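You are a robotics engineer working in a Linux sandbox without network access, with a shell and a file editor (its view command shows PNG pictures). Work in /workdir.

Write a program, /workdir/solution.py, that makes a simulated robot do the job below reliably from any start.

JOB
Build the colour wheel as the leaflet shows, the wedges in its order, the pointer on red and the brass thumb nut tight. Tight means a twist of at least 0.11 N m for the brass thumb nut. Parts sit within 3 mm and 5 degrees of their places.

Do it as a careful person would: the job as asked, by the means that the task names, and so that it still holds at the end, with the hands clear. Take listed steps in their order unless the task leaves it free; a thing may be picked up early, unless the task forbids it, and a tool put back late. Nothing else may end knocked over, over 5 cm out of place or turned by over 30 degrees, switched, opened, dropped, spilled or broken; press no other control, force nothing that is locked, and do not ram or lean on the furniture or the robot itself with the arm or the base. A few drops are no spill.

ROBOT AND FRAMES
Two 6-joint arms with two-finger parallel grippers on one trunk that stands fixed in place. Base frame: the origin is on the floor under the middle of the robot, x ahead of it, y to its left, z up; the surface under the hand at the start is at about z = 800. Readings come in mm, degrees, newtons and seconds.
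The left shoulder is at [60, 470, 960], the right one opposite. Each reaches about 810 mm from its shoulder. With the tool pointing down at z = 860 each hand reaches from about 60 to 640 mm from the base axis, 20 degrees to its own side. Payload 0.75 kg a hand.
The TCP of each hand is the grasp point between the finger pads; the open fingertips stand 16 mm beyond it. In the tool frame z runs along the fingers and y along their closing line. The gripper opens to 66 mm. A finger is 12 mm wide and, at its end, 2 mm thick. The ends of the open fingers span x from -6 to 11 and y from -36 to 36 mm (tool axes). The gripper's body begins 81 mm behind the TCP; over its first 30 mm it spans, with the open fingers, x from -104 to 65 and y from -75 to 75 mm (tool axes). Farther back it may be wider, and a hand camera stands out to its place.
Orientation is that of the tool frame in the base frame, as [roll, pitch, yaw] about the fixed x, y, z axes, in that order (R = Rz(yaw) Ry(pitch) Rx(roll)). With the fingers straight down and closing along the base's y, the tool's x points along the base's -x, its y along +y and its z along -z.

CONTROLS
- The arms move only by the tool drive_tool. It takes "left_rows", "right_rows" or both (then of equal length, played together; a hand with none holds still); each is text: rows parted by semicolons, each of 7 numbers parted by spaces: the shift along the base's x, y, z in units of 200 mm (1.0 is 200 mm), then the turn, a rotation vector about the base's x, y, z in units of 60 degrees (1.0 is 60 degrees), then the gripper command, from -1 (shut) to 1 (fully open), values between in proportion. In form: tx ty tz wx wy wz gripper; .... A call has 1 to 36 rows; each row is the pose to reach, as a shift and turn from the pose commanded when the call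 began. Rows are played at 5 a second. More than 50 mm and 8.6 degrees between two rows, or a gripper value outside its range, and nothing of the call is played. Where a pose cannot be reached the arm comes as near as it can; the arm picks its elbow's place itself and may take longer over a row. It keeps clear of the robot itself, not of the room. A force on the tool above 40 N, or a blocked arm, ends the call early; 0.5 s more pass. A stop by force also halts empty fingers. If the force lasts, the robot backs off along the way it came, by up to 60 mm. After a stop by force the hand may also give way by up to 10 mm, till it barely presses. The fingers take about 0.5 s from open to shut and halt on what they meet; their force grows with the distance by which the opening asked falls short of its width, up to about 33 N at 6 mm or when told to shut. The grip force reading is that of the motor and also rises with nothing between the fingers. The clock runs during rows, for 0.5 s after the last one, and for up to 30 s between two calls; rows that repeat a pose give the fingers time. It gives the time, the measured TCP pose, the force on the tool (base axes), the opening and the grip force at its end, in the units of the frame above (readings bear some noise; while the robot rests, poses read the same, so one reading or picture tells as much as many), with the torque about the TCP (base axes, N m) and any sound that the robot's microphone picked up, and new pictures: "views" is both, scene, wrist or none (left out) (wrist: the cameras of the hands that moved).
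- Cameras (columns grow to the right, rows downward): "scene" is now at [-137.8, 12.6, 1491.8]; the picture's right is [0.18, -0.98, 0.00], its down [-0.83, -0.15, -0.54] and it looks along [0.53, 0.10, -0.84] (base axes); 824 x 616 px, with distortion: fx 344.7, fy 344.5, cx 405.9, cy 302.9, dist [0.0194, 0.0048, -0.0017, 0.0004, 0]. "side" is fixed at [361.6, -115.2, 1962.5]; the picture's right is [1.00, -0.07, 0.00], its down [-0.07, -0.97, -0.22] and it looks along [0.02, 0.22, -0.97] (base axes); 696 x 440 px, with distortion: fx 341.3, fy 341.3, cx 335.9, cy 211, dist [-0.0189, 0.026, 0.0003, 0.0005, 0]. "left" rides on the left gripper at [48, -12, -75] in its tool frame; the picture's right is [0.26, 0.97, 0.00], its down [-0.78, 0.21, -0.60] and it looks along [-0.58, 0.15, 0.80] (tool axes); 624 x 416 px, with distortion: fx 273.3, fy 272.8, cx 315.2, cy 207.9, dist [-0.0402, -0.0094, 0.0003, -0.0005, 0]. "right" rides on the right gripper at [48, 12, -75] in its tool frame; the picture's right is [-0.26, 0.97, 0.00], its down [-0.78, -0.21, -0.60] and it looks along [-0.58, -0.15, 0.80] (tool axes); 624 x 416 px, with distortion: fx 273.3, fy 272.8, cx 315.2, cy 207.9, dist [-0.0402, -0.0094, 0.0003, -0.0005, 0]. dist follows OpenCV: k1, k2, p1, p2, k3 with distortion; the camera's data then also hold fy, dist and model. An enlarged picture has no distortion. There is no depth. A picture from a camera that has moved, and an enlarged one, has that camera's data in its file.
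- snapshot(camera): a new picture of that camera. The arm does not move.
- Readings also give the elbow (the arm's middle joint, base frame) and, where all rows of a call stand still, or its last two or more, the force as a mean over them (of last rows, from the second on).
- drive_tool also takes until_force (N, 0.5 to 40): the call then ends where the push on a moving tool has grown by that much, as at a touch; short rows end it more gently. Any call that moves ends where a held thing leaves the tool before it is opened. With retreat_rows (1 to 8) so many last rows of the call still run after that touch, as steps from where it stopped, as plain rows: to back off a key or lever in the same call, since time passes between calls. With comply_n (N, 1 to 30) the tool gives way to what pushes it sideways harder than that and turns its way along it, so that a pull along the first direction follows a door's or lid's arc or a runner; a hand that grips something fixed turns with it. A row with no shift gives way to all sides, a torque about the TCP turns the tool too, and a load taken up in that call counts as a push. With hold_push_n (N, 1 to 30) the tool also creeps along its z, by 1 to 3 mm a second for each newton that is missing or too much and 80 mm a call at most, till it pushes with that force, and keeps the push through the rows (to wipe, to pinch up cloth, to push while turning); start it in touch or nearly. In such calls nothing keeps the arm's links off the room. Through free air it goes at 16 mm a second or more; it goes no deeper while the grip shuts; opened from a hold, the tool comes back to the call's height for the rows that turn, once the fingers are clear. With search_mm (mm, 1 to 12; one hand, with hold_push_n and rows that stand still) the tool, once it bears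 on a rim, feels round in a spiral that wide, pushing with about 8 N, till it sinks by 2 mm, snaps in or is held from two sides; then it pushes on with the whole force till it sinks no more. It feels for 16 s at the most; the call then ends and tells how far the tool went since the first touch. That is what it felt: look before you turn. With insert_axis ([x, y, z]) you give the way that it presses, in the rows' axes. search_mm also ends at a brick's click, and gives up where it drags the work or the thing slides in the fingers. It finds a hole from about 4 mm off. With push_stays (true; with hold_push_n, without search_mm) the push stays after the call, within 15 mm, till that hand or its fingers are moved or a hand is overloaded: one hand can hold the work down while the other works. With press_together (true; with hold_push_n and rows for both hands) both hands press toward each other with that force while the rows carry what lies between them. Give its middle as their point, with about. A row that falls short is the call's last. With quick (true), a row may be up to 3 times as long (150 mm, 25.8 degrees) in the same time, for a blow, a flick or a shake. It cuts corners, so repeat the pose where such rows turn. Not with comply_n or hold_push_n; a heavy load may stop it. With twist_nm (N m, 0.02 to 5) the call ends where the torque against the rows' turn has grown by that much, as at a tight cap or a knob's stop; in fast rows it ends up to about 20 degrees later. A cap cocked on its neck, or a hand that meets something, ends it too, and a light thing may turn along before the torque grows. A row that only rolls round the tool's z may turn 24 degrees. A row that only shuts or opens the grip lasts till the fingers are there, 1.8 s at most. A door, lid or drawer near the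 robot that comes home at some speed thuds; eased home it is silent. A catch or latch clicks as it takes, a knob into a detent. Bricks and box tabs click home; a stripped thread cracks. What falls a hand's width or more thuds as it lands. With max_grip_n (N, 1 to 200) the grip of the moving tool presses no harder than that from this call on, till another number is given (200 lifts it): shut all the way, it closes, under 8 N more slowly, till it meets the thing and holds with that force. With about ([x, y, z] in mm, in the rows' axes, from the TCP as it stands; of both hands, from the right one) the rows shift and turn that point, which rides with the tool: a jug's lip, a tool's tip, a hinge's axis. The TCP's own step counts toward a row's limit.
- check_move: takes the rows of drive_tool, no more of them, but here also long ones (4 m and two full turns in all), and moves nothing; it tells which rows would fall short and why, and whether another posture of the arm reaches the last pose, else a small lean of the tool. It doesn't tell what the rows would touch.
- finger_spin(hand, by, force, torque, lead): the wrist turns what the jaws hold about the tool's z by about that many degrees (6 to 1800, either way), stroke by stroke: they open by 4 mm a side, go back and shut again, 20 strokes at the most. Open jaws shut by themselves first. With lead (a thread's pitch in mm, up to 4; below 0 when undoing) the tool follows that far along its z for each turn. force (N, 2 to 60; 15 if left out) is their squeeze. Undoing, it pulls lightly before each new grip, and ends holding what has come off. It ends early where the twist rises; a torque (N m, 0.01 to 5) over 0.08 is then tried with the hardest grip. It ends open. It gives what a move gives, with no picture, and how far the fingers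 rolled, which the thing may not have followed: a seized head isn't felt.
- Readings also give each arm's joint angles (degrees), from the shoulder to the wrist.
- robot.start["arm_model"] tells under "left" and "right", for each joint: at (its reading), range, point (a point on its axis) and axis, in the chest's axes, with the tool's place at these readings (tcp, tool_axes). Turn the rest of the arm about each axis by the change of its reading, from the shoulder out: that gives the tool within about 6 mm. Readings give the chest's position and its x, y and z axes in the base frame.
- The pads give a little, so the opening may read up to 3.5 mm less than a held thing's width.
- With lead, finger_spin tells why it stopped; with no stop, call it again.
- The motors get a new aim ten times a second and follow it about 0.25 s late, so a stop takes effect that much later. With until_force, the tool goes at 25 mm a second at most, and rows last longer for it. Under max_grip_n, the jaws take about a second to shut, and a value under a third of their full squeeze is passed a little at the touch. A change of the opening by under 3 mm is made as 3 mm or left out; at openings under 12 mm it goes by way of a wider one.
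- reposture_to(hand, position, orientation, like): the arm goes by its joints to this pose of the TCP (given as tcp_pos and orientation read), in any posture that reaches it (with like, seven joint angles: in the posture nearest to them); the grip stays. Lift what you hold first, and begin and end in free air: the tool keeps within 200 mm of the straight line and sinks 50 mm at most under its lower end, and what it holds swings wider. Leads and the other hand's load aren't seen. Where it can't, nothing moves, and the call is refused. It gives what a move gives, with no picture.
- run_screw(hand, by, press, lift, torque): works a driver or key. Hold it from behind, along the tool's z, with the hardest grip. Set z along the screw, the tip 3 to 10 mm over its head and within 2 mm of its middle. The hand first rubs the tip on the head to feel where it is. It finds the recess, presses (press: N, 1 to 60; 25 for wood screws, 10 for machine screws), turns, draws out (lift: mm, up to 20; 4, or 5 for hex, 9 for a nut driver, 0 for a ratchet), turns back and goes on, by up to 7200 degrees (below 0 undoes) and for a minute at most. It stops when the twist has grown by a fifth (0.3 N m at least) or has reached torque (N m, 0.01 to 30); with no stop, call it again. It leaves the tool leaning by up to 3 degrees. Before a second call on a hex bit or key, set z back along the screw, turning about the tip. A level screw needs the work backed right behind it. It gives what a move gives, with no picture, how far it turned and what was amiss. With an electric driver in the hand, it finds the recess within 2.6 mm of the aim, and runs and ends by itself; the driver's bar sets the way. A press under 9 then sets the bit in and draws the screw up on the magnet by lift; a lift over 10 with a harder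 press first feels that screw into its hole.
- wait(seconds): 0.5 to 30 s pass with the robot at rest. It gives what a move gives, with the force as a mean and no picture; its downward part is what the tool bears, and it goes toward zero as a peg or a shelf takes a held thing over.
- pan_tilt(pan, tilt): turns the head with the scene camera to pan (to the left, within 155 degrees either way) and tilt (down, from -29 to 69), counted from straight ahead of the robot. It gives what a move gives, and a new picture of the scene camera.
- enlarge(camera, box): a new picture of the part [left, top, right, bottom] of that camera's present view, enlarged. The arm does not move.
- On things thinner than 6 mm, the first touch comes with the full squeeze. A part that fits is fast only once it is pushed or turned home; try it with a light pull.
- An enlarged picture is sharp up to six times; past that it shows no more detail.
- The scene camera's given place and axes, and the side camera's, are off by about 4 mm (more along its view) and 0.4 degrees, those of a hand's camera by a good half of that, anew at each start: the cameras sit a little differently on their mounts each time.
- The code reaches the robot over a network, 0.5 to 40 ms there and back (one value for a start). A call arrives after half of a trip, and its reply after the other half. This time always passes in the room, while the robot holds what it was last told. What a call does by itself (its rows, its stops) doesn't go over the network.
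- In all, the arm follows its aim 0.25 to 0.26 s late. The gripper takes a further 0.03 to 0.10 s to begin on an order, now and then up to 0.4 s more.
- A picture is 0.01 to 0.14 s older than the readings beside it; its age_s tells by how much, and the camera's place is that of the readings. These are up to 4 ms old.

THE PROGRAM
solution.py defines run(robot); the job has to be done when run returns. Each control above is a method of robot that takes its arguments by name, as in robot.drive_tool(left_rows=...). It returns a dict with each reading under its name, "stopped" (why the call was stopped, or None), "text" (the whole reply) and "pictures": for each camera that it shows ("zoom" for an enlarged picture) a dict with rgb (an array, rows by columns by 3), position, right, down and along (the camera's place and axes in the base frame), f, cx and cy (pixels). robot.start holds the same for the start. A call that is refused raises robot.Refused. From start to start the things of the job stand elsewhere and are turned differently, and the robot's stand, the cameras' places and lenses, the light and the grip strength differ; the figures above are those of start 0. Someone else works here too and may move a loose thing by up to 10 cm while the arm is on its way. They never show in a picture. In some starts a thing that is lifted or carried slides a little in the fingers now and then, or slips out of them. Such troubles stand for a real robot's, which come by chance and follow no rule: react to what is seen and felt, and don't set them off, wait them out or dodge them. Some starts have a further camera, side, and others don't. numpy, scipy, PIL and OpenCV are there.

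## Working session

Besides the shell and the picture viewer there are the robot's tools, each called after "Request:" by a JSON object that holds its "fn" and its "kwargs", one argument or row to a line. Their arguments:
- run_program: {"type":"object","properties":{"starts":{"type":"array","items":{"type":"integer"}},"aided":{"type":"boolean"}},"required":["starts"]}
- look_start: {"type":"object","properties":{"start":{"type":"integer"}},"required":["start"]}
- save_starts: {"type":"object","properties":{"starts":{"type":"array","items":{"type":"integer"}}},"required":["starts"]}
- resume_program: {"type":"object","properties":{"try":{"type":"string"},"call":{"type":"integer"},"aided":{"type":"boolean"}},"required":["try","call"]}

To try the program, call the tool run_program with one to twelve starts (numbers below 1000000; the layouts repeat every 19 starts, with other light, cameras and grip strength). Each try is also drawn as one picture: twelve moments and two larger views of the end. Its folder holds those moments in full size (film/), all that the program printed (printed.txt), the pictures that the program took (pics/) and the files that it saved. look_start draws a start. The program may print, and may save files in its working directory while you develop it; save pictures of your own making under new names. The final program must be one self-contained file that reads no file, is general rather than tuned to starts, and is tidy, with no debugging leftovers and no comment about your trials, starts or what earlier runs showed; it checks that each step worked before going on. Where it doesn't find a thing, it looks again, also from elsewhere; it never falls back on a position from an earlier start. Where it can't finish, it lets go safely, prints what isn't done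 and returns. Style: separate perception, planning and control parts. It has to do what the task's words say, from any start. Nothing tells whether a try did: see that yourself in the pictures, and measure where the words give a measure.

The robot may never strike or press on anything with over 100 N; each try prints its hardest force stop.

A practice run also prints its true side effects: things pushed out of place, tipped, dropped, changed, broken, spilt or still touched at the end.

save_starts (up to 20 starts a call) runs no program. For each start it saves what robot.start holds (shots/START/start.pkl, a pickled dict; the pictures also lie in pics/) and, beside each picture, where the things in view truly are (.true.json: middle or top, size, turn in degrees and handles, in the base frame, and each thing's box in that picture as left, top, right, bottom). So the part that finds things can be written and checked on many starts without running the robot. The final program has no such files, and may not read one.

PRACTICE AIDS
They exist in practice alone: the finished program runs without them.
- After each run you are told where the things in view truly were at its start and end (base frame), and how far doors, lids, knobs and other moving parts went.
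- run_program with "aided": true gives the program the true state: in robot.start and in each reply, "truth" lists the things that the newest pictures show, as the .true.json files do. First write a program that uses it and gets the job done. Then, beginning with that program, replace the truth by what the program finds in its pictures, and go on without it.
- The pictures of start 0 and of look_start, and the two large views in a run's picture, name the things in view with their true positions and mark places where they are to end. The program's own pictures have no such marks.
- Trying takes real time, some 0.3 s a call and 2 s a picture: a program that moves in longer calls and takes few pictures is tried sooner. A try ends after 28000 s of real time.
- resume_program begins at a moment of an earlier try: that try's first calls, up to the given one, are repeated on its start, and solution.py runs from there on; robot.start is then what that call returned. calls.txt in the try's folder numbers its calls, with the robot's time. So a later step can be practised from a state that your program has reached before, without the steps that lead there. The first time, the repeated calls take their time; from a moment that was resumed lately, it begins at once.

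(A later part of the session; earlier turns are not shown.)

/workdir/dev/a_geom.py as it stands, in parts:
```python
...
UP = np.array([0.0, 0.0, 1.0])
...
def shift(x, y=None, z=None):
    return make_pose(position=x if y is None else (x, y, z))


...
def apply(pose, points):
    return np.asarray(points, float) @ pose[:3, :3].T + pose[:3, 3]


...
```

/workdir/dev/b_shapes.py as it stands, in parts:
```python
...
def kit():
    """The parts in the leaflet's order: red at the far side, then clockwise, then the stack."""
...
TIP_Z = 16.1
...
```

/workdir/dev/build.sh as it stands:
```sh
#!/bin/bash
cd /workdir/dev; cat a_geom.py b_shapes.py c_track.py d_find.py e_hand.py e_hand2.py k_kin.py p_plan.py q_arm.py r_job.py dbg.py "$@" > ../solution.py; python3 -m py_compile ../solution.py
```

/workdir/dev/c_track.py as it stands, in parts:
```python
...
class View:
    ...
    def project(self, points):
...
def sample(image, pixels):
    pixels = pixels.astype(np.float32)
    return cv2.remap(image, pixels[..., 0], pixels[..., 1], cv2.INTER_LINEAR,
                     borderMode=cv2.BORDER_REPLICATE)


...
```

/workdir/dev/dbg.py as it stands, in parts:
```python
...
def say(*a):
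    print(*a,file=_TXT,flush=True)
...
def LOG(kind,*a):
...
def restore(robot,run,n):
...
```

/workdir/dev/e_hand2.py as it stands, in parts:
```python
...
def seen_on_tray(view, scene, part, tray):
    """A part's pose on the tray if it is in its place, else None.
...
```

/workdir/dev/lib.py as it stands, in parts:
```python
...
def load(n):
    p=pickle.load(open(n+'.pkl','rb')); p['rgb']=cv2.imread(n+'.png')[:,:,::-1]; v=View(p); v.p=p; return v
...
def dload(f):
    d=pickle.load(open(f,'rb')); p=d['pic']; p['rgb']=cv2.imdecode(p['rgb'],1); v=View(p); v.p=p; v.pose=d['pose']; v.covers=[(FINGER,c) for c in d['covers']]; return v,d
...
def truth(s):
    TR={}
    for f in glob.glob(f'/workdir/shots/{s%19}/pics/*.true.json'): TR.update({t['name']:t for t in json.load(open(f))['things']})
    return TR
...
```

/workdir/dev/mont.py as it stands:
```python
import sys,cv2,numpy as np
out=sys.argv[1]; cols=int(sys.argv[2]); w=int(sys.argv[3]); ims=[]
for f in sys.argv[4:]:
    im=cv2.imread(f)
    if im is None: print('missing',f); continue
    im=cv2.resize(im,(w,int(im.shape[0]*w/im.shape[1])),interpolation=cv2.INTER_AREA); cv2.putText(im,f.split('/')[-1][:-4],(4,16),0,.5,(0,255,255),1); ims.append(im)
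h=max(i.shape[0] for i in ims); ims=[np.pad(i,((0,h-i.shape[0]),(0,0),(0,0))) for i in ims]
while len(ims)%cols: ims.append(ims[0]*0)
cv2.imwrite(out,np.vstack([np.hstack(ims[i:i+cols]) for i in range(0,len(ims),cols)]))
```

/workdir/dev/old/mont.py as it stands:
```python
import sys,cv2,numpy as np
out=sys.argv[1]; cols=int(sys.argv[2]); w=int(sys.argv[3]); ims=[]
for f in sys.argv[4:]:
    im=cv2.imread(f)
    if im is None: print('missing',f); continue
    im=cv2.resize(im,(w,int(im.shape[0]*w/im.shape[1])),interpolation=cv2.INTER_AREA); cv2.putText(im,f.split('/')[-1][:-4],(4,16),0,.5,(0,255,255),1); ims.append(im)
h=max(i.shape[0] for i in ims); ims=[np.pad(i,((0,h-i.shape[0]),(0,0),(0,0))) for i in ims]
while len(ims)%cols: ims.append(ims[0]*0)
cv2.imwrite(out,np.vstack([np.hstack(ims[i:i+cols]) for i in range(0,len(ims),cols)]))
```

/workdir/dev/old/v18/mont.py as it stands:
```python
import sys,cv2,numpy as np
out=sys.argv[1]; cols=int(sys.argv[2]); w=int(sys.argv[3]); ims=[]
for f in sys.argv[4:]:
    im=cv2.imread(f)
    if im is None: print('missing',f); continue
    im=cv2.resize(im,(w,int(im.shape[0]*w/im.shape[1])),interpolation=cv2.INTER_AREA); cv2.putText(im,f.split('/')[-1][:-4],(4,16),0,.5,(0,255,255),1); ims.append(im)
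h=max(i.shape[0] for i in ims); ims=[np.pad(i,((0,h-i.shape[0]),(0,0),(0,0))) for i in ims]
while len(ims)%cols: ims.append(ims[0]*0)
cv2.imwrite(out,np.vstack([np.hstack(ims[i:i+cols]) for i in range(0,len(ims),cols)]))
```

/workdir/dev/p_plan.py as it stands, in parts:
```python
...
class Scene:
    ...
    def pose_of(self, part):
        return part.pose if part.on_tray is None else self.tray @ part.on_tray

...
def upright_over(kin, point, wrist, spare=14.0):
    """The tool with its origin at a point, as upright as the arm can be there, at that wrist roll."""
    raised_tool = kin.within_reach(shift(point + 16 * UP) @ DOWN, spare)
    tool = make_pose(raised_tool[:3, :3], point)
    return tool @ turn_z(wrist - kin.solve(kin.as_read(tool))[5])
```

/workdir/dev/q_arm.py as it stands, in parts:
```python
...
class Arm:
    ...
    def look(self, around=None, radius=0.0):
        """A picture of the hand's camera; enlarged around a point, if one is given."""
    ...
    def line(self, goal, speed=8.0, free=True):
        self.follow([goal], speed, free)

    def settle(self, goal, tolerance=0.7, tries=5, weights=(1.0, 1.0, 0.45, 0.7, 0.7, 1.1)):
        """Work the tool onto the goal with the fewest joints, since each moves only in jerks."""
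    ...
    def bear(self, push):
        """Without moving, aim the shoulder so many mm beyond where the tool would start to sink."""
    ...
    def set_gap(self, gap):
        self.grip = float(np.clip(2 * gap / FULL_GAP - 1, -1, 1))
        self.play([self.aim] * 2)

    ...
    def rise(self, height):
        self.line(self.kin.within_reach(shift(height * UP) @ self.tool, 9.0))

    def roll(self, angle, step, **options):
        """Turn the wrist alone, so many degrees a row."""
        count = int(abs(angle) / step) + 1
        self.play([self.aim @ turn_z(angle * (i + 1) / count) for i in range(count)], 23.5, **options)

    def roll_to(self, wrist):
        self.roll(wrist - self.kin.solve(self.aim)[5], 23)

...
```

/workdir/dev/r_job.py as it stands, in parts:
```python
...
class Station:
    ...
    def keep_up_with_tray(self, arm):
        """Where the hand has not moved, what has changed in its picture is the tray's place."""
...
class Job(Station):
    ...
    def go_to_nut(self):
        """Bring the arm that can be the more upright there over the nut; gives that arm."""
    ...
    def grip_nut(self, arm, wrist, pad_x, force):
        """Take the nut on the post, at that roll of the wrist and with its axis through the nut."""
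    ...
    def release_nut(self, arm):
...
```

```bash
cd /workdir; grep -n -B12 -A8 finger_spin runs/010_start6/solution.py | cut -c1-200; cat runs/010_start6/printed.txt | cut -c1-250 | tail -20;  grep -n CHECKPOINT runs/020_start{8,12,13,16}/log.txt | grep -m8 tighten
```

```text
1605-    r=robot.snapshot(camera='left'); 
1606-    return [(t['name'][:9],t['centre'],t['yaw'],t['tilt']) for t in r['truth'] if 'nut' in t['name'] or 'pointer' in t['name'] or 'base' in t['name']]
1607-def brief(r): return ' | '.join(l for l in r['text'].split('\n') if not l.startswith(('right','chest','head','left_elbow')))
1608-def screw_on(self,arm,entry):
1609-    part=self.load; top=POST_TOP-part.solid.lowest(part.seat)
1610-    self.travel(arm,self.tool_for(shift(0,0,top+16)@entry))
1611-    self.line_up(arm,shift(0,0,top+4)@entry,1.0)
1612-    self.line_up(arm,shift(0,0,top+2.5)@entry,0.6)
1613-    LOG('snap',self,arm,'above')
1614-    arm.line(self.tool_for(shift(0,0,top-5)@entry),2.0,free=False)
1615-    LOG('snap',self,arm,'down'); say(tr(self.robot))
1616-    for i in range(4):
1617:        r=self.robot.finger_spin(hand=arm.name,by=[360,1800,1800,1800][i],force=15,torque=0.16,lead=1.25); arm.note(r); say(brief(r)); say(tr(self.robot))
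1618-        _save('spin',arm.look(),[])
1619-    arm.lose_aim(); self.load=None
1620-    arm.set_gap(50); arm.line(shift(30*UP)@arm.tool); _save('end',arm.look(),[])
1621-Job.screw_on=screw_on
1622-def run(robot):
1623-    job=Job(robot); job.start()
1624-    try:
1625-        for part in job.scene.parts[8:]: job.fit(part)
runs/020_start8/log.txt:349:CHECKPOINT 427 tighten t 789.4 cpu 55
runs/020_start12/log.txt:289:CHECKPOINT 348 tighten t 667.7 cpu 38
runs/020_start12/log.txt:375:CHECKPOINT 539 tighten t 943.4 cpu 55
runs/020_start12/log.txt:386:CHECKPOINT 562 tighten t 978.1 cpu 59
runs/020_start12/log.txt:398:CHECKPOINT 585 tighten t 1022.4 cpu 63
runs/020_start13/log.txt:458:CHECKPOINT 565 tighten t 1047.6 cpu 71
runs/020_start13/log.txt:506:CHECKPOINT 685 tighten t 1233.3 cpu 87
runs/020_start13/log.txt:568:CHECKPOINT 798 tighten t 1442.5 cpu 110
```

```bash
cd /workdir; cut -c1-420 runs/010_start6/log.txt | tail -14
```

```text
28 tray l 0.82 204 [-0.2 -0.3  0.2] [-0.  0.  0.] t 153.7
29 held 0.87/0.87 43 [-2.   0.5  8.4] [-0.2  0.   0.3] [-0.4 -0.   0. ] gap 26.2
   at [0.2 0.1 0.6] [-0.2  0.2  0.1] F [-8.2, 13.0, -2.2]
30 above rel [ 0.4  0.1 18.5] [-0.  -0.2 -0. ] traymove [-0.2  0.2 -0.2] 0.81 0.89 F [-8.2, 13.0, -2.2]
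31 down rel [-0.8 -0.1  9.5] [ 0.3  0.3 -0.5] traymove [ 0.4  0.5 -0.5] 0.79 0.90 F [-2.9, 3.6, 5.0]
[('colour wh', [366.0, 20.0, 843.0], -90.0, 0), ('white poi', [382.0, 20.0, 857.0], -91.0, 0), ('brass thu', [366.0, 21.0, 879.0], 80.0, 4)]
clock: 223.1 | left_tcp_pos: [363.8, 20.0, 889.8] | left_orientation: [-179.7, -1.0, -51.2] | left_ft_force: [2.6, -1.3, -0.2] | left_mean force: [-0.08, 0.67, -0.83] | left_torque: [0.13, 0.18, 0.05] | left_finger_gap: 61.9 | left_grip_force: 0.0 | left_joint angles: [56.1, 41.9, 0.0, 58.5, -0.3, 78.6, -175.0] | fingers rolled: 304.0 | strokes: 7
[('colour wh', [366.0, 23.0, 843.0], -90.0, 0), ('white poi', [382.0, 23.0, 857.0], -91.0, 0), ('brass thu', [366.0, 23.0, 878.0], 136.0, 0)]
clock: 263.3 | left_tcp_pos: [362.9, 23.4, 882.1] | left_orientation: [-179.1, -0.6, -51.7] | left_ft_force: [-1.1, 3.1, -0.4] | left_torque: [-0.03, 0.08, 0.01] | left_finger_gap: 25.9 | left_grip_force: 13.6 | left_joint angles: [56.2, 41.8, 0.0, 60.1, -1.0, 77.6, -175.3] | fingers rolled: 57.0 | strokes: 3 | stopped: the arm has no room for the strokes
[('colour wh', [364.0, 27.0, 843.0], -92.0, 0), ('white poi', [380.0, 27.0, 857.0], -93.0, 0), ('brass thu', [364.0, 27.0, 877.0], 80.0, 0)]
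clock: 292.1 | left_tcp_pos: [360.9, 23.7, 879.4] | left_orientation: [-178.6, -0.4, -52.1] | left_ft_force: [-2.7, 4.8, -0.7] | left_mean force: [-3.52, 6.06, -2.1] | left_torque: [-0.3, -0.06, -0.02] | left_finger_gap: 25.9 | left_grip_force: 15.4 | left_joint angles: [56.6, 41.7, 0.0, 60.8, -1.5, 77.1, -175.3] | fingers rolled: 1.0 | strokes: 1 | stopped: the grip shut on nothing
[('colour wh', [363.0, 28.0, 844.0], -92.0, 0), ('white poi', [380.0, 25.0, 858.0], -101.0, 1), ('brass thu', [363.0, 27.0, 878.0], 80.0, 1)]
clock: 294.2 | left_tcp_pos: [361.1, 23.9, 878.8] | left_orientation: [-178.6, -0.5, -52.1] | left_ft_force: [7.7, -10.7, 6.8] | left_mean force: [7.99, -11.47, 5.9] | left_torque: [0.15, 0.27, 0.01] | left_finger_gap: 25.9 | left_grip_force: 17.0 | left_joint angles: [56.5, 41.7, 0.0, 61.0, -1.5, 76.8, -175.2] | fingers rolled: 0.0 | strokes: 0 | stopped: the jaws are shut, and hold nothing
[('colour wh', [364.0, 28.0, 843.0], -92.0, 0), ('white poi', [380.0, 25.0, 857.0], -101.0, 1), ('brass thu', [364.0, 28.0, 877.0], 80.0, 0)]
```

```bash
cd /workdir/dev; cat > x9.py <<'E'
def tr(robot,h):
    r=robot.snapshot(camera=h)
    return [(t['name'][:6],t['centre'],t['yaw'],t.get('tilt')) for t in r.get('truth',[]) if 'nut' in t['name'] or 'pointer' in t['name'] or 'base' in t['name']]
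def run(robot):
    job=restore(robot,RUN,CALL)
    arm=job.go_to_nut()
    arm.set_gap(GAP)
    for k in range(N):
        arm.roll_to(-155)
        job.keep_up_with_tray(arm)
        view = arm.look(job.scene.pose_of(job.nut)[:3, 3], 24)
        p=seen_on_tray(view, job.scene, job.nut, job.scene.tray)
        if p is not None: job.nut.on_tray=p
        say(tr(robot,arm.name))
        top=job.scene.pose_of(job.nut)[:3,3]+5*UP
        goal=upright_over(arm.kin,top,-155)@shift(-PADX,0,-TIP_Z)
        arm.line(shift(4*UP)@goal,4.0)
        arm.settle(shift(3*UP)@goal,0.8,3,weights=(1,1,0.2,0.3,0.3,0.05))
        LOG("at",arm,goal)
        arm.line(shift(-3*UP)@goal,2.0,free=False)
        LOG("at",arm,goal)
        arm.bear(PUSH)
        LOG("nut",arm,"start"); arm.roll(310,20); LOG("nut",arm,"end")
        arm.rise(9)
    arm.roll_to(-155); say(tr(robot,arm.name))
    print(''.join(l for l in open('log.txt')))
RUN,CALL,GAP,N,PADX,PUSH='020_start12',348,14,5,0.5,5
E
./build.sh x9.py
```

```text
(no output)
```

Request:
{"fn": "resume_program", "kwargs": {
  "try": "020_start12",
  "call": 348,
  "aided": true
}}

```text
start 12: the program ran to its end; ended at 751 s after 54 calls; force stops 0; side effects: none; picture: runs/021_start12/film.png
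truly, at the start (base frame, mm): colour wheel base middle [466.0, -30.0, 843.0], turned -90.0 degrees; red wedge middle [396.0, -295.0, 820.0], turned 31.0 degrees; orange wedge middle [372.0, 125.0, 820.0], turned -57.0 degrees; yellow wedge middle [384.0, 240.0, 820.0], turned 22.0 degrees; green wedge middle [452.0, -194.0, 820.0], turned 15.0 degrees; teal wedge middle [473.0, 182.0, 820.0], turned -20.0 degrees; blue wedge middle [403.0, -391.0, 820.0], turned 175.0 degrees; purple wedge middle [368.0, 353.0, 820.0], turned -20.0 degrees; pink wedge middle [582.0, -195.0, 820.0], turned -88.0 degrees; grey hub middle [558.0, 356.0, 823.0], turned -118.0 degrees; white pointer middle [588.0, -307.0, 812.0], turned 179.0 degrees; brass thumb nut middle [584.0, 173.0, 815.0], turned 159.0 degrees; colour wheel work board middle [466.0, -30.0, 804.0], turned -90.0 degrees
truly, at the end (base frame, mm): colour wheel base middle [468.0, -19.0, 843.0], turned -94.0 degrees; red wedge middle [535.0, -24.0, 835.0], turned -4.0 degrees; orange wedge middle [512.0, -70.0, 835.0], turned -49.0 degrees; yellow wedge middle [463.0, -86.0, 835.0], turned -94.0 degrees; green wedge middle [418.0, -63.0, 835.0], turned -139.0 degrees; teal wedge middle [401.0, -15.0, 835.0], turned 176.0 degrees; blue wedge middle [424.0, 31.0, 835.0], turned 131.0 degrees; purple wedge middle [472.0, 48.0, 835.0], turned 86.0 degrees; pink wedge middle [519.0, 25.0, 835.0], turned 41.0 degrees; grey hub middle [468.0, -19.0, 838.0], turned 132.0 degrees; white pointer middle [484.0, -20.0, 857.0], turned -93.0 degrees; brass thumb nut middle [468.0, -19.0, 875.0], turned -120.0 degrees; colour wheel work board middle [466.0, -30.0, 804.0], turned -90.0 degrees
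, 878.0], 118.0, 0)]
   at [0.1 0.4 4.3] [0.  0.  0.2] F [19.2, 18.4, 2.5]
   at [0.2 0.9 1.1] [ 0.4 -0.4  0.3] F [20.6, 19.9, 4.8]
   nut start q6 -155 lean 6.9 Tw 0.03 Fz 3.1 gap 14.6 [477.6 -34.6 905. ]
   nut end q6 154 lean 6.9 Tw -0.06 Fz 8.1 gap 14.3 [481.8 -38.7 904.8]
4 tray r 0.67 234 [0.8 0.  0.3] [-0.2  0.1  0.4] t 694.6
5 SEAT nut 0.87/0.87 off 0.1 [ 0.2 -0.1  9.8] [-0.1 -0.6 -0.3]
[('colour', [466.0, -30.0, 843.0], -90.0, 0), ('white ', [482.0, -30.0, 857.0], -89.0, 0), ('brass ', [466.0, -30.0, 877.0], -87.0, 0)]
   at [0.5 0.3 4.5] [ 0.3 -0.3 -0.1] F [-7.7, -6.8, -6.1]
   at [0.4 0.3 0.6] [ 0.1 -0.2  0.1] F [-17.1, -16.7, 2.0]
   nut start q6 -155 lean 6.7 Tw 0.05 Fz 1.7 gap 14.3 [478.3 -35.1 904.4]
   nut end q6 154 lean 6.8 Tw -0.05 Fz 9.3 gap 14.0 [482.9 -38.9 904.2]
6 tray r 0.65 226 [-0.1 -0.1 -0. ] [0.1 0.2 0.4] t 710.0
7 SEAT nut 0.84/0.84 off 0.3 [ 0.4 -0.1  9.3] [-0.1 -0.6 -0.7]
[('colour', [466.0, -30.0, 843.0], -90.0, 0), ('white ', [482.0, -30.0, 857.0], -89.0, 0), ('brass ', [466.0, -30.0, 877.0], 110.0, 0)]
   at [-0.1  0.3  3.1] [-0.2  0.2  0.1] F [21.4, 21.2, 2.6]
   at [-0.1  0.9  0.9] [ 0.2 -0.1  0.1] F [14.8, 14.5, 1.5]
   nut start q6 -155 lean 6.9 Tw 0.04 Fz 15.0 gap 14.6 [478.2 -34.3 903.7]
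   nut end q6 154 lean 5.9 Tw -0.01 Fz 1.7 gap 15.1 [473.4 -33.2 902.8]
8 tray r 0.66 252 [1.1 5.8 0.6] [-0.   0.  -2.6] t 723.1
9 SEAT nut 0.86/0.86 off 0.3 [ 0.4 -0.3  8.6] [ 0.  -0.5  1.9]
[('colour', [467.0, -24.0, 843.0], -92.0, 0), ('white ', [483.0, -25.0, 857.0], -91.0, 0), ('brass ', [467.0, -24.0, 876.0], -81.0, 0)]
   at [ 0.1 -0.2  3.9] [-0.1  0.3  0.2] F [13.2, 13.5, -0.8]
   at [0.  0.3 1.2] [ 0.2 -0.1  0.1] F [20.2, 20.0, 3.6]
   nut start q6 -155 lean 8.2 Tw -0.00 Fz 1.2 gap 14.6 [478.9 -29.8 903.3]
   nut end q6 155 lean 8.0 Tw -0.07 Fz 6.9 gap 15.4 [474.4 -26.8 901.9]
10 tray r 0.65 248 [1.3 5.3 0.8] [-0.   0.  -2.1] t 737.1
11 SEAT nut 0.86/0.86 off 0.1 [ 0.1 -0.1  7.9] [-0.  -0.6  3.9]
[('colour', [468.0, -19.0, 843.0], -94.0, 0), ('white ', [484.0, -20.0, 857.0], -93.0, 0), ('brass ', [468.0, -19.0, 876.0], 67.0, 0)]
   at [ 0.3 -0.2  4.6] [-0.  -0.   0.1] F [15.0, 14.0, 0.6]
   at [0.3 0.2 1. ] [ 0.3 -0.4  0. ] F [19.4, 20.9, 4.7]
   nut start q6 -155 lean 9.8 Tw 0.03 Fz 7.3 gap 14.3 [479.9 -24.9 902.3]
   nut end q6 154 lean 9.5 Tw -0.05 Fz 11.7 gap 14.3 [483.9 -28.1 902.1]
[('colour', [468.0, -19.0, 843.0], -94.0, 0), ('white ', [484.0, -20.0, 857.0], -93.0, 0), ('brass ', [468.0, -19.0, 875.0], -120.0, 0)]
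```

```bash
cd /workdir/dev; cat > x10.py <<'E'
def tr(robot,h):
    r=robot.snapshot(camera=h)
    return [(t['name'][:6],t['centre'],t['yaw'],t.get('tilt')) for t in r.get('truth',[]) if 'nut' in t['name'] or 'pointer' in t['name'] or 'base' in t['name']]
def run(robot):
    job=restore(robot,RUN,CALL)
    arm=job.go_to_nut()
    for k in range(2):
        job.grip_nut(arm,-155,0.8,16); arm.bear(-2); arm.roll(310,20); job.release_nut(arm)
    job.grip_nut(arm,-60,0.8,200)
    say(tr(robot,arm.name))
    arm.line(shift(-25,-25,1)@arm.tool,3.0,free=False)
    say(tr(robot,arm.name))
    arm.line(shift(-25,-25,1)@arm.tool,3.0,free=False)
    say(tr(robot,arm.name))
    arm.bear(-22)
    say(tr(robot,arm.name))
    arm.roll(90,8)
    say(tr(robot,arm.name))
    arm.bear(0)
    job.release_nut(arm); arm.rise(50)
    say(tr(robot,arm.name))
    print(''.join(l for l in open('log.txt') if 'colour' in l))
RUN,CALL='020_start12',348
E
./build.sh x10.py
```

```text
(no output)
```

Request:
{"fn": "resume_program", "kwargs": {
  "try": "020_start12",
  "call": 348,
  "aided": true
}}

```text
start 12: the program ran to its end; ended at 734 s after 48 calls; force stops 0; side effects: none; picture: runs/022_start12/film.png
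truly, at the start (base frame, mm): colour wheel base middle [466.0, -30.0, 843.0], turned -90.0 degrees; red wedge middle [396.0, -295.0, 820.0], turned 31.0 degrees; orange wedge middle [372.0, 125.0, 820.0], turned -57.0 degrees; yellow wedge middle [384.0, 240.0, 820.0], turned 22.0 degrees; green wedge middle [452.0, -194.0, 820.0], turned 15.0 degrees; teal wedge middle [473.0, 182.0, 820.0], turned -20.0 degrees; blue wedge middle [403.0, -391.0, 820.0], turned 175.0 degrees; purple wedge middle [368.0, 353.0, 820.0], turned -20.0 degrees; pink wedge middle [582.0, -195.0, 820.0], turned -88.0 degrees; grey hub middle [558.0, 356.0, 823.0], turned -118.0 degrees; white pointer middle [588.0, -307.0, 812.0], turned 179.0 degrees; brass thumb nut middle [584.0, 173.0, 815.0], turned 159.0 degrees; colour wheel work board middle [466.0, -30.0, 804.0], turned -90.0 degrees
truly, at the end (base frame, mm): colour wheel base middle [416.0, -77.0, 843.0], turned -132.0 degrees; red wedge middle [465.0, -121.0, 835.0], turned -42.0 degrees; orange wedge middle [418.0, -143.0, 835.0], turned -87.0 degrees; yellow wedge middle [371.0, -126.0, 835.0], turned -132.0 degrees; green wedge middle [349.0, -80.0, 835.0], turned -177.0 degrees; teal wedge middle [367.0, -32.0, 835.0], turned 138.0 degrees; blue wedge middle [413.0, -10.0, 835.0], turned 93.0 degrees; purple wedge middle [460.0, -27.0, 835.0], turned 48.0 degrees; pink wedge middle [482.0, -74.0, 835.0], turned 3.0 degrees; grey hub middle [416.0, -77.0, 838.0], turned 94.0 degrees; white pointer middle [428.0, -88.0, 857.0], turned -132.0 degrees; brass thumb nut middle [416.0, -77.0, 876.0], turned 155.0 degrees; colour wheel work board middle [466.0, -30.0, 804.0], turned -90.0 degrees
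[('colour', [465.0, -33.0, 843.0], -91.0, 0), ('white ', [481.0, -33.0, 857.0], -91.0, 0), ('brass ', [465.0, -33.0, 876.0], -120.0, 0)]
[('colour', [445.0, -56.0, 847.0], -94.0, 3), ('white ', [460.0, -56.0, 861.0], -94.0, 3), ('brass ', [443.0, -56.0, 880.0], -118.0, 3)]
[('colour', [421.0, -79.0, 847.0], -95.0, 3), ('white ', [437.0, -80.0, 862.0], -95.0, 3), ('brass ', [419.0, -79.0, 880.0], -117.0, 3)]
[('colour', [421.0, -79.0, 847.0], -95.0, 3), ('white ', [436.0, -80.0, 862.0], -95.0, 3), ('brass ', [419.0, -80.0, 880.0], -117.0, 3)]
[('colour', [417.0, -78.0, 847.0], -133.0, 3), ('white ', [429.0, -90.0, 860.0], -133.0, 3), ('brass ', [417.0, -80.0, 879.0], 154.0, 3)]
[('colour', [416.0, -77.0, 843.0], -132.0, 0), ('white ', [428.0, -88.0, 857.0], -132.0, 0), ('brass ', [416.0, -77.0, 876.0], 155.0, 0)]
```

```bash
cd /workdir/runs; cat > ../dev/t26.py <<'E'
import re,sys,glob
for run in sys.argv[1:]:
    for d in sorted(glob.glob('/workdir/runs/%s*'%run)):
        L=open(d+'/log.txt').read().split('\n'); out=[]
        for i,l in enumerate(L):
            if 'nut start' in l:
                f=lambda s:[float(x) for x in re.findall(r'\[([^\]]*)\]',s)[-1].split()]
                at=[float(x) for x in re.findall(r'\[([^\]]*)\]',L[i-1])[0].split()] if ' at ' in L[i-1] else [0,0,0]
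                e=next((x for x in L[i+1:i+3] if 'nut end' in x),None)
                lean=float(re.search(r'lean (\S+)',l)[1])
                out.append('%.0f°:%+.0f %.0f>%s'%(lean,at[2],f(l)[2]-800,'%.0f'%(f(e)[2]-800) if e else 'X'))
        print(d[14:],' | '.join(out[:12]))
E
python3 ../dev/t26.py 015 018 020; grep -h -e 'RUNNING_GRIP =' 015_start6/solution.py 018_start1/solution.py; grep -h -A3 'def nut_grasp' 018_start1/solution.py;  grep -h 'arm.bear(' 018_start1/solution.py
```

```text
015_start0 1°:+1 93>92 | 0°:-1 91>90 | 0°:+1 91>88 | 0°:-0 90>89 | 0°:-1 88>86 | 0°:-0 86>85 | 0°:+0 87>86
015_start17 1°:-0 89>88 | 1°:+1 86>83 | 0°:+1 91>89 | 0°:+2 92>89 | 0°:-0 86>82 | 0°:+1 87>84 | 0°:+0 86>85 | 0°:-0 86>86
015_start2 0°:-0 92>90 | 0°:+1 94>93 | 0°:-1 89>87 | 0°:+1 92>91 | 0°:+1 87>86 | 0°:-0 90>89 | 0°:-0 88>87
015_start4 
015_start6 0°:-1 94>92 | 1°:-0 93>92 | 1°:-1 91>89 | 0°:-1 89>87 | 0°:+0 91>89 | 0°:-1 87>86 | 0°:-0 88>88
015_start7 0°:+0 93>92 | 0°:-0 92>91 | 0°:-0 90>88 | 0°:+1 90>89 | 0°:-1 88>87 | 0°:+0 89>88 | 0°:+1 88>87
018_start1 0°:+1 98>94 | 1°:+0 90>88 | 0°:+0 94>93 | 0°:+0 92>91 | 0°:+1 94>92 | 0°:+0 88>87 | 0°:+1 89>87
018_start12 11°:+0 92>91 | 11°:+1 92>90 | 11°:+3 94>92 | 10°:+0 91>88 | 10°:-1 89>84 | 9°:-0 90>88 | 8°:+0 87>84
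018_start13 
018_start16 8°:+1 96>96 | 7°:-4 90>87 | 7°:-0 90>87 | 7°:-3 89>84 | 7°:+1 94>90 | 8°:+1 96>93 | 7°:+1 92>91 | 6°:+1 92>91
018_start23 16°:-1 93>89 | 16°:-0 94>93 | 17°:+3 98>X | 16°:-2 90>89 | 15°:+1 90>89 | 14°:+0 92>92 | 14°:+0 91>90 | 14°:+0 88>85 | 14°:+1 88>88
018_start38 0°:+0 96>95 | 0°:-0 95>93 | 0°:+1 93>91 | 0°:+0 93>91 | 0°:+1 91>90 | 0°:-1 91>90 | 0°:+1 89>88 | 0°:+0 89>88
020_start12 6°:+5 98>93 | 6°:+1 91>90 | 6°:+1 92>88 | 4°:+0 81>81 | 5°:-0 89>83 | 5°:+1 87>86 | 4°:+0 89>86 | 3°:-0 86>83 | 2°:-1 88>87 | 2°:-0 84>X | 1°:-1 87>X | 2°:+1 88>89
020_start13 18°:+5 96>94 | 17°:-1 90>91 | 17°:+1 90>88 | 16°:-2 86>84 | 16°:-1 88>87 | 16°:-0 94>93 | 16°:+5 90>85 | 15°:-0 84>X | 14°:-3 82>85 | 13°:-1 87>X | 14°:-0 84>X | 12°:-8 79>78
020_start16 8°:+1 94>91 | 8°:+1 91>88 | 7°:-2 89>86 | 7°:+2 95>94 | 6°:+0 86>82 | 6°:+1 90>88 | 5°:-5 82>82 | 14°:+1 88>X | 14°:+1 93>X | 15°:-1 88>X | 17°:+0 86>X | 14°:+0 85>X
020_start5 
020_start8 1°:-1 87>83 | 0°:+1 89>82 | 1°:+1 91>88 | 0°:-1 89>83 | 1°:-0 88>84 | 0°:-0 91>88 | 1°:+2 88>84 | 1°:+1 88>89
020_start9 
RUNNING_GRIP = 16
RUNNING_GRIP = 16
    def nut_grasp(self, arm, wrist, pad_x):
        middle = self.scene.pose_of(self.nut)[:3, 3]
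        return upright_over(arm.kin, middle, wrist) @ shift(-pad_x, 0, 3.8 - TIP_Z)

            arm.bear(0.0)
            arm.bear(-8.0)
            arm.bear(-1.0 - 0.35 * lean_of(arm.tool))
        arm.bear(6.0)
        arm.bear(6.0)
```

```bash
cd /workdir/dev; cat > t27.py <<'E'
from lib import *
for run in sys.argv[1:]:
    ns=sorted(int(f.split('_')[-1][:-4]) for f in glob.glob('/workdir/runs/%s/ck_*.pkl'%run))
    print(run)
    for k in (0,1):
        tr=np.array([pickle.load(open('/workdir/runs/%s/ck_%d.pkl'%(run,n),'rb'))['arms'][k]['lag_trim'] for n in ns])
        print(' ',k,'shoulder fwd',tr[::3,1,1].round(1),'\n     back',tr[::3,0,1].round(1),'\n     elbow fwd',tr[::3,1,2].round(1),'\n     back',tr[::3,0,2].round(1))
E
python3 t27.py 020_start12 020_start16 020_start8
```

```text
020_start12
  0 shoulder fwd [ 0.  -0.3 -0.1 -0.1 -0.  -0.   0.2  0.   0.  -0.  -0.1 -0.1 -0.1] 
     back [ 0.   0.1  0.1  0.1  0.1  0.2  0.3  0.1 -0.   0.2  0.2  0.2  0.2] 
     elbow fwd [ 0.   0.  -0.  -0.2 -0.2 -0.4 -0.2 -0.3 -0.1 -0.1 -0.2 -0.2 -0.2] 
     back [ 0.   0.2  0.1  0.2  0.2  0.   0.  -0.1  0.1  0.   0.1  0.1  0.1]
  1 shoulder fwd [ 0.  -0.1 -0.  -0.1  0.  -0.  -0.  -0.1 -0.1 -0.1  0.2 -0.1 -0.1] 
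     back [ 0.   0.1 -0.  -0.1 -0.   0.2  0.   0.   0.   0.1 -0.  -0.2  0.1] 
     elbow fwd [ 0.  -0.2 -0.   0.1 -0.  -0.3 -0.1 -0.1 -0.1  0.1 -0.1 -0.2 -0.3] 
     back [ 0.  -0.1  0.1 -0.2  0.  -0.3 -0.2 -0.2 -0.2 -0.1 -0.1  0.3  0.2]
020_start16
  0 shoulder fwd [ 0.  -0.  -0.1  0.   0.1  0.1  0.1  0.1 -0.1  0.  -0.1 -0.1 -0.1 -0.1 -0.1  0.1 -0.1  0.  -0.1 -0.2 -0.3 -0.2] 
     back [ 0.   0.1  0.1 -0.  -0.1 -0.   0.1 -0.  -0.   0.  -0.  -0.  -0.  -0.  -0.  -0.1 -0.2 -0.  -0.3 -0.3 -0.2 -0.2] 
     elbow fwd [ 0.   0.   0.1 -0.3 -0.3 -0.5 -0.5 -0.2 -0.1 -0.  -0.2 -0.2 -0.2 -0.2 -0.2 -0.1  0.1 -0.3  0.   0.3  0.3  0.1] 
     back [ 0.  -0.1  0.1  0.1 -0.1 -0.  -0.  -0.1 -0.   0.   0.4  0.4  0.4  0.4  0.4  0.2  0.3 -0.1  0.2  0.2  0.2  0.1]
  1 shoulder fwd [ 0.  -0.  -0.1  0.   0.  -0.2 -0.3 -0.3 -0.3 -0.2 -0.2  0.1 -0.1 -0.3 -0.1  0.6  0.6  0.6  0.6  0.6  0.6  0.6] 
     back [ 0.  -0.1 -0.   0.   0.2 -0.1 -0.1 -0.  -0.  -0.1 -0.1  0.2  0.3  0.1  0.1  0.3  0.3  0.3  0.3  0.3  0.3  0.3] 
     elbow fwd [ 0.  -0.2 -0.2 -0.2 -0.4 -0.1  0.1  0.1  0.1  0.3  0.3  0.2 -0.2 -0.  -0.3 -0.1 -0.1 -0.1 -0.1 -0.1 -0.1 -0.1] 
     back [ 0.   0.2  0.1 -0.1 -0.1  0.3  0.1  0.3  0.3  0.3  0.3 -0.  -0.1  0.   0.2 -0.1 -0.1 -0.1 -0.1 -0.1 -0.1 -0.1]
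020_start8
  0 shoulder fwd [ 0.   0.2  0.  -0.  -0.2 -0.2 -0.2 -0.3 -0.2 -0.2 -0.1 -0.2 -0.2 -0.  -0.5] 
     back [ 0.   0.1  0.2  0.1  0.1  0.3 -0.   0.2  0.2  0.1  0.1 -0.   0.1  0.1 -0.4] 
     elbow fwd [ 0.   0.   0.  -0.   0.2  0.3  0.1  0.2  0.3  0.1  0.1  0.2  0.2  0.   0.3] 
     back [ 0.   0.  -0.   0.1  0.2 -0.   0.  -0.1 -0.   0.1 -0.2  0.   0.  -0.4 -0.1]
  1 shoulder fwd [ 0.  -0.  -0.  -0.  -0.   0.   0.   0.  -0.  -0.1 -0.1 -0.1  0.1  0.   0. ] 
     back [ 0.  -0.2 -0.  -0.  -0.  -0.2 -0.  -0.  -0.  -0.1  0.1  0.1  0.1 -0.1 -0.1] 
     elbow fwd [ 0.  -0.1 -0.1 -0.1 -0.1 -0.2 -0.2 -0.1 -0.1 -0.1 -0.  -0.  -0.2  0.   0. ] 
     back [ 0.   0.2  0.   0.   0.   0.2  0.1 -0.   0.1  0.2  0.2  0.2  0.2  0.2  0.2]
```

```bash
cd /workdir/dev; cat > t28.py <<'E'
from lib import *
for s in range(19):
    T=truth(s); b=T['colour wheel base']['centre']
    d=[np.hypot(b[0]-60,b[1]-y) for y in (470,-470)]
    print(s,b[:2],T['colour wheel base']['yaw'],np.round(d),'ptr',np.round(np.subtract(T['white pointer']['centre'],b)[:2]),'nut',np.round(np.subtract(T['brass thumb nut']['centre'],b)[:2]))
E
python3 t28.py; cd ../runs; cut -c1-130 020_start9/log.txt | grep -e SEAT -e TROUBLE | head -8; cut -c1-130 020_start13/log.txt | grep -e SEAT -e TROUBLE | head -60 | awk '{print}' | cut -c1-70 | paste - - 
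```

```text
0 [407.0, 76.0] -90.0 [525. 647.] ptr [ -48. -316.] nut [121. 359.]
1 [516.0, -130.0] -90.0 [754. 569.] ptr [  45. -410.] nut [122. 333.]
2 [416.0, -80.0] -90.0 [655. 528.] ptr [ 106. -410.] nut [-57. 205.]
3 [402.0, -78.0] -89.0 [646. 520.] ptr [ -17. -386.] nut [-16. 328.]
4 [516.0, -30.0] -90.0 [677. 634.] ptr [ 113. -309.] nut [125. 296.]
5 [466.0, 70.0] -90.0 [570. 676.] ptr [  54. -406.] nut [-106.  218.]
6 [366.0, 20.0] -90.0 [544. 578.] ptr [  80. -257.] nut [-39. 385.]
7 [316.0, -80.0] -90.0 [607. 467.] ptr [  41. -302.] nut [-22. 415.]
8 [465.0, 60.0] -90.0 [576. 667.] ptr [  51. -358.] nut [-101.  410.]
9 [466.0, -30.0] -90.0 [644. 599.] ptr [ -15. -373.] nut [-62. 211.]
10 [417.0, -135.0] -89.0 [702. 490.] ptr [  76. -329.] nut [ -5. 378.]
11 [466.0, -130.0] -90.0 [724. 530.] ptr [ -22. -367.] nut [-74. 388.]
12 [466.0, -30.0] -90.0 [644. 599.] ptr [ 122. -277.] nut [118. 203.]
13 [516.0, -30.0] -90.0 [677. 634.] ptr [  33. -372.] nut [123. 312.]
14 [416.0, -30.0] -90.0 [614. 566.] ptr [  93. -285.] nut [103. 342.]
15 [466.0, -80.0] -90.0 [684. 563.] ptr [  79. -426.] nut [ 33. 194.]
16 [466.0, 20.0] -90.0 [606. 636.] ptr [  81. -421.] nut [-77. 346.]
17 [316.0, -30.0] -90.0 [562. 509.] ptr [  38. -345.] nut [ -2. 380.]
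18 [366.0, 70.0] -90.0 [504. 621.] ptr [  91. -358.] nut [-54. 390.]
13 SEAT red 0.85/0.85 off 2.3 [-1.6  0.9 -1.1] [ 0.5  0.4 -0.5]
27 SEAT orange 0.87/0.87 off 4.4 [ 0.5  3.6 -2.2] [0.4 1.  1.2]
TROUBLE the fingers missed the orange
TROUBLE the fingers missed the orange
46 SEAT orange 0.92/0.92 off 3.9 [-0.8  2.5 -1.8] [1.3 2.4 1. ]
55 SEAT orange 0.95/0.95 off 4.8 [-0.5  3.2 -2.1] [1.7 2.5 1.9]
64 SEAT orange 0.94/0.94 off 4.4 [-0.6  3.  -1.8] [1.4 2.5 0.8]
TROUBLE the fingers missed the orange
17 SEAT red 0.75/0.75 off 1.3 [-0.9 -0.3  0.9] [ 0.5 -0.3  0.3]	29 SEAT orange 0.93/0.93 off 3.3 [ 0.   2.6 -0.7] [-0.2  0.1 -0.1]
TROUBLE the fingers missed the orange	41 SEAT orange 0.92/0.92 off 2.0 [ 0.2  1.5 -0.5] [-0.2 -0.1 -0.2]
53 SEAT yellow 1.00/1.00 off 0.8 [-0.5  0.1  0.8] [ 0.1  0.1 -0.1]	62 SEAT green 0.96/0.96 off 1.0 [-0.5  0.3  0.1] [-0.4 -0.2  0. ]
74 SEAT teal 0.96/0.96 off 1.8 [-0.6  1.5 -0.5] [-0.1  0.7  0.1]	83 SEAT blue 0.97/0.97 off 1.4 [-0.7 -0.2 -0.2] [-1.4  1.1  0. ]
92 SEAT purple 0.92/0.92 off 1.6 [-0.8  0.2  2.2] [-0.1 -1.4  0.3]	104 SEAT pink 0.97/0.97 off 2.0 [-1.1  1.1  1.7] [ 0.5 -0.3  0.6]
106 SEAT red 0.81/0.89 off 0.9 [-0.5  0.1  0.2] [ 0.6  0.5 -0.3]	107 SEAT orange 0.94/0.94 off 0.7 [-0.1  0.4  0. ] [ 0.6  0.9 -0. ]
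108 SEAT yellow 1.00/1.00 off 0.5 [-0.2 -0.5  0.5] [0.8 0.4 0. ]	109 SEAT green 0.99/0.99 off 0.8 [-0.2  0.3 -1.1] [ 0.8 -1.  -0.6]
110 SEAT teal 0.93/0.93 off 0.8 [1.3 0.1 0.9] [-0.  -0.9 -0.2]	111 SEAT blue 0.98/0.98 off 1.3 [ 0.1 -0.8 -0.6] [-0.8 -1.2  0.8]
112 SEAT purple 0.63/1.00 off 0.5 [0.1 0.4 0.5] [-0.4 -0.1  0.3]	113 SEAT pink 0.96/0.96 off 0.5 [-0.1 -0.1  0.1] [-0.5  0.7  0.1]
123 SEAT hub 1.00/1.00 off 0.4 [0.3 0.6 3.7] [-0.5  0.5  0.7]	TROUBLE the right arm stopped early: stopped in row 10 (right hand): t
140 SEAT pointer 0.93/0.93 off 2.4 [-0.1 -1.5  3.3] [-1.5 -0.5  3.2]	143 SEAT pointer 0.78/0.78 off 1.4 [-0.  -0.3  2.5] [-1.4  0.5  0.4]
TROUBLE the nut caught on the post	TROUBLE the nut caught on the post
170 SEAT nut 0.82/0.82 off 0.4 [ 0.6 -0.7  9.6] [ 0.1 -0.2  0.6]	172 SEAT nut 0.84/0.84 off 0.5 [ 0.6 -0.8  8.5] [-0.  -0.2  0.8]
174 SEAT nut 0.82/0.82 off 0.5 [ 0.6 -0.8  7.5] [-0.1 -0.   0.5]	176 SEAT nut 0.84/0.84 off 0.5 [ 0.8 -0.9  6.6] [ 0.2 -0.3  0.3]
178 SEAT nut 0.87/0.87 off 0.3 [ 0.5 -0.3  5.4] [ 0.2 -0.3  0.8]	180 SEAT nut 0.88/0.88 off 0.4 [ 0.5 -0.5  4.6] [ 0.1 -0.2  0.5]
182 SEAT nut 0.89/0.89 off 0.1 [ 0.8 -0.5  3.6] [-0.  -0.2  0.6]	184 SEAT nut 0.92/0.92 off 0.5 [ 0.3 -0.6  2.4] [-0.1 -0.   1.4]
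TROUBLE the right arm stopped early: stopped in row 15 (right hand): t	191 SEAT nut 0.86/0.86 off 1.1 [ 0.5 -1.2  2.4] [ 0.2 -0.1  3.8]
193 SEAT nut 0.81/0.81 off 0.7 [ 0.3 -0.7  1.8] [0.4 0.4 7.1]	197 SEAT red 0.58/0.73 off 1.0 [0.3 0.4 0.1] [-0.5  1.1 -0.4]
198 SEAT orange 0.67/0.84 off 0.4 [ 0.5  0.4 -0.5] [0.2 0.7 0.2]	199 SEAT yellow 0.95/0.98 off 0.9 [ 0.5 -0.6  0.8] [0.8 0.3 0.3]
200 SEAT green 0.97/0.97 off 0.8 [ 0.1  0.1 -0.6] [ 0.9 -1.  -0.6]	201 SEAT teal 0.88/0.88 off 0.5 [1.1 0.1 0.9] [-0.  -0.7  0. ]
202 SEAT blue 0.90/0.96 off 1.0 [-0.1 -1.  -1.1] [-0.5 -0.9  0.4]	203 SEAT purple 0.36/1.00 off 0.4 [-0.2  0.   0.3] [-0.3  0.1  0. ]
204 SEAT pink 0.92/0.92 off 0.8 [-0.3 -0.3  0.1] [-0.7  0.8 -0.3]	205 SEAT pointer 0.71/0.71 off 1.5 [-0.8 -0.5 -0.5] [ -0.4  -0.8 -27.8
206 SEAT nut 0.79/0.79 off 0.4 [-3.  -0.5  3.3] [ 0.1 -0.4  7.4]	209 SEAT nut 0.74/0.74 off 0.4 [-0.7  0.4  2.5] [-0.4  0.3  7.1]
212 SEAT pointer 0.47/0.55 off 1.5 [-1.2 -0.4  0.1] [-0.3  0.1 -8.1]	215 SEAT pointer 0.80/0.80 off 1.7 [-0.4  0.4  2.1] [-1.6  0.1 -2.3]
225 SEAT purple 0.98/0.98 off 1.7 [-0.2 -0.5  2.6] [-0.6 -0.3 -0.2]	228 SEAT nut 0.91/0.91 off 0.1 [-0.5 -0.1  2.3] [-0.1 -0.7  7. ]
TROUBLE the right arm stopped early: stopped in row 13 (right hand): t	233 SEAT nut 0.86/0.86 off 0.5 [-0.4 -0.5  1.9] [-0.1 -0.5 11.3]
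TROUBLE the right arm stopped early: stopped in row 16 (right hand): t	238 SEAT nut 0.91/0.91 off 0.8 [-0.7 -0.8  2.3] [ 0.  -0.7 14.6]
240 SEAT nut 0.82/0.82 off 0.5 [-0.9 -0.3  1.9] [-0.3 -0.2 15.3]	244 SEAT red 0.88/0.94 off 0.6 [0.3 0.1 0.1] [-0.1  0.6  0.2]
245 SEAT orange 0.71/1.00 off 0.6 [ 0.5  0.6 -0.7] [0.5 1.2 0.4]	246 SEAT yellow 0.90/1.00 off 1.0 [ 0.6 -0.   0.2] [0.6 0.4 0.3]
247 SEAT green 0.95/0.95 off 1.2 [ 0.5  0.3 -0.4] [ 0.8 -1.2 -0.6]	248 SEAT teal 0.91/0.91 off 1.1 [1.  0.7 0.8] [-0.9 -0.9  0.8]
```

```bash
cd /workdir/runs; for d in 015_start* 018_start*; do echo $d $(grep ' wheel ' $d/log.txt | sed -n '2p;$p' | cut -d' ' -f5-); done; cd ../dev; cat > t29.py <<'E'
from lib import *
for f in ['020_start16/d188','020_start13/d203','020_start13/d112','020_start16/d092','020_start8/d164']:
    v,d=dload(glob.glob('/workdir/runs/'+f+'*.pkl')[0])
    out=[]
    for p in kit()[:8]:
        px=v.project(apply(d['tray']@p.seat,[[x,y,11] for x in(-12,0,12) for y in(-10,0,10)]))
        c=np.median(sample(v.image,px[None])[0],0).astype(np.float32); h=cv2.cvtColor(c[None,None]/255,cv2.COLOR_RGB2HSV)[0,0]
        out.append('%s %.0f/%.2f/%.2f'%(p.name[:3],*h))
    print(f,*out)
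E
python3 t29.py
```

```text
015_start0 [411.6 81.2 826.7] yaw 0.4 [407.8 84.4 827. ] yaw -0.4
015_start17 [313.8 -29.6 828.2] yaw 0.9 [309.1 -22.7 827.7] yaw -3.2
015_start2 [412.1 -82.6 822.4] yaw -0.1 [407.9 -87.7 819.8] yaw -2.9
015_start4 [520.9 -32.5 823.1] yaw 0.0 [524.4 -33.2 820.4] yaw -0.1
015_start6 [372.4 12.9 827.5] yaw -0.8 [367.4 17.2 824.6] yaw -5.5
015_start7 [323.5 -81.6 824.4] yaw -0.2 [323.8 -83.4 821.4] yaw 0.5
018_start1 [ 515.9 -133. 817.3] yaw 0.2 [ 504.8 -129.8 818.3] yaw -12.0
018_start12 [499.5 -14.4 825.3] yaw 5.7 [477.4 31.4 827.1] yaw 14.7
018_start13 [544.1 -20.1 824. ] yaw 10.4 [522.3 25.6 817.4] yaw -0.8
018_start16 [467.1 21.9 816.7] yaw -0.6 [446.9 24.8 813.5] yaw -22.5
018_start23 [528.5 -26.9 817.3] yaw 0.0 [519.7 -35.8 815.3] yaw -12.2
018_start38 [410. 79.7 821.8] yaw -0.3 [403.3 81.2 815.4] yaw -8.0
020_start16/d188 red 7/0.45/0.86 ora 26/0.45/1.00 yel 52/0.36/0.99 gre 91/0.35/0.46 tea 160/0.24/0.77 blu 229/0.22/0.82 pur 304/0.16/0.72 pin 346/0.35/0.94
020_start13/d203 red 8/0.43/0.90 ora 26/0.42/1.00 yel 59/0.33/1.00 gre 89/0.32/0.86 tea 160/0.28/0.67 blu 230/0.24/0.88 pur 299/0.17/0.80 pin 345/0.30/1.00
020_start13/d112 red 7/0.44/0.90 ora 24/0.45/1.00 yel 57/0.35/1.00 gre 88/0.31/0.85 tea 161/0.26/0.82 blu 229/0.23/0.87 pur 297/0.18/0.81 pin 346/0.29/1.00
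020_start16/d092 red 8/0.42/0.87 ora 24/0.47/1.00 yel 51/0.39/1.00 gre 91/0.33/0.82 tea 161/0.27/0.79 blu 228/0.24/0.82 pur 299/0.17/0.74 pin 347/0.32/0.97
020_start8/d164 red 1/0.40/0.68 ora 21/0.56/0.82 yel 48/0.57/0.82 gre 113/0.36/0.55 tea 179/0.42/0.57 blu 223/0.44/0.68 pur 262/0.30/0.61 pin 331/0.35/0.81
```

```bash
cd /workdir/runs/020_start16; python3 ../../dev/mont.py /workdir/v/m.png 2 600 d193*.jpg d195*.jpg d196*.jpg d197*.jpg
```

```text
(no output)
```

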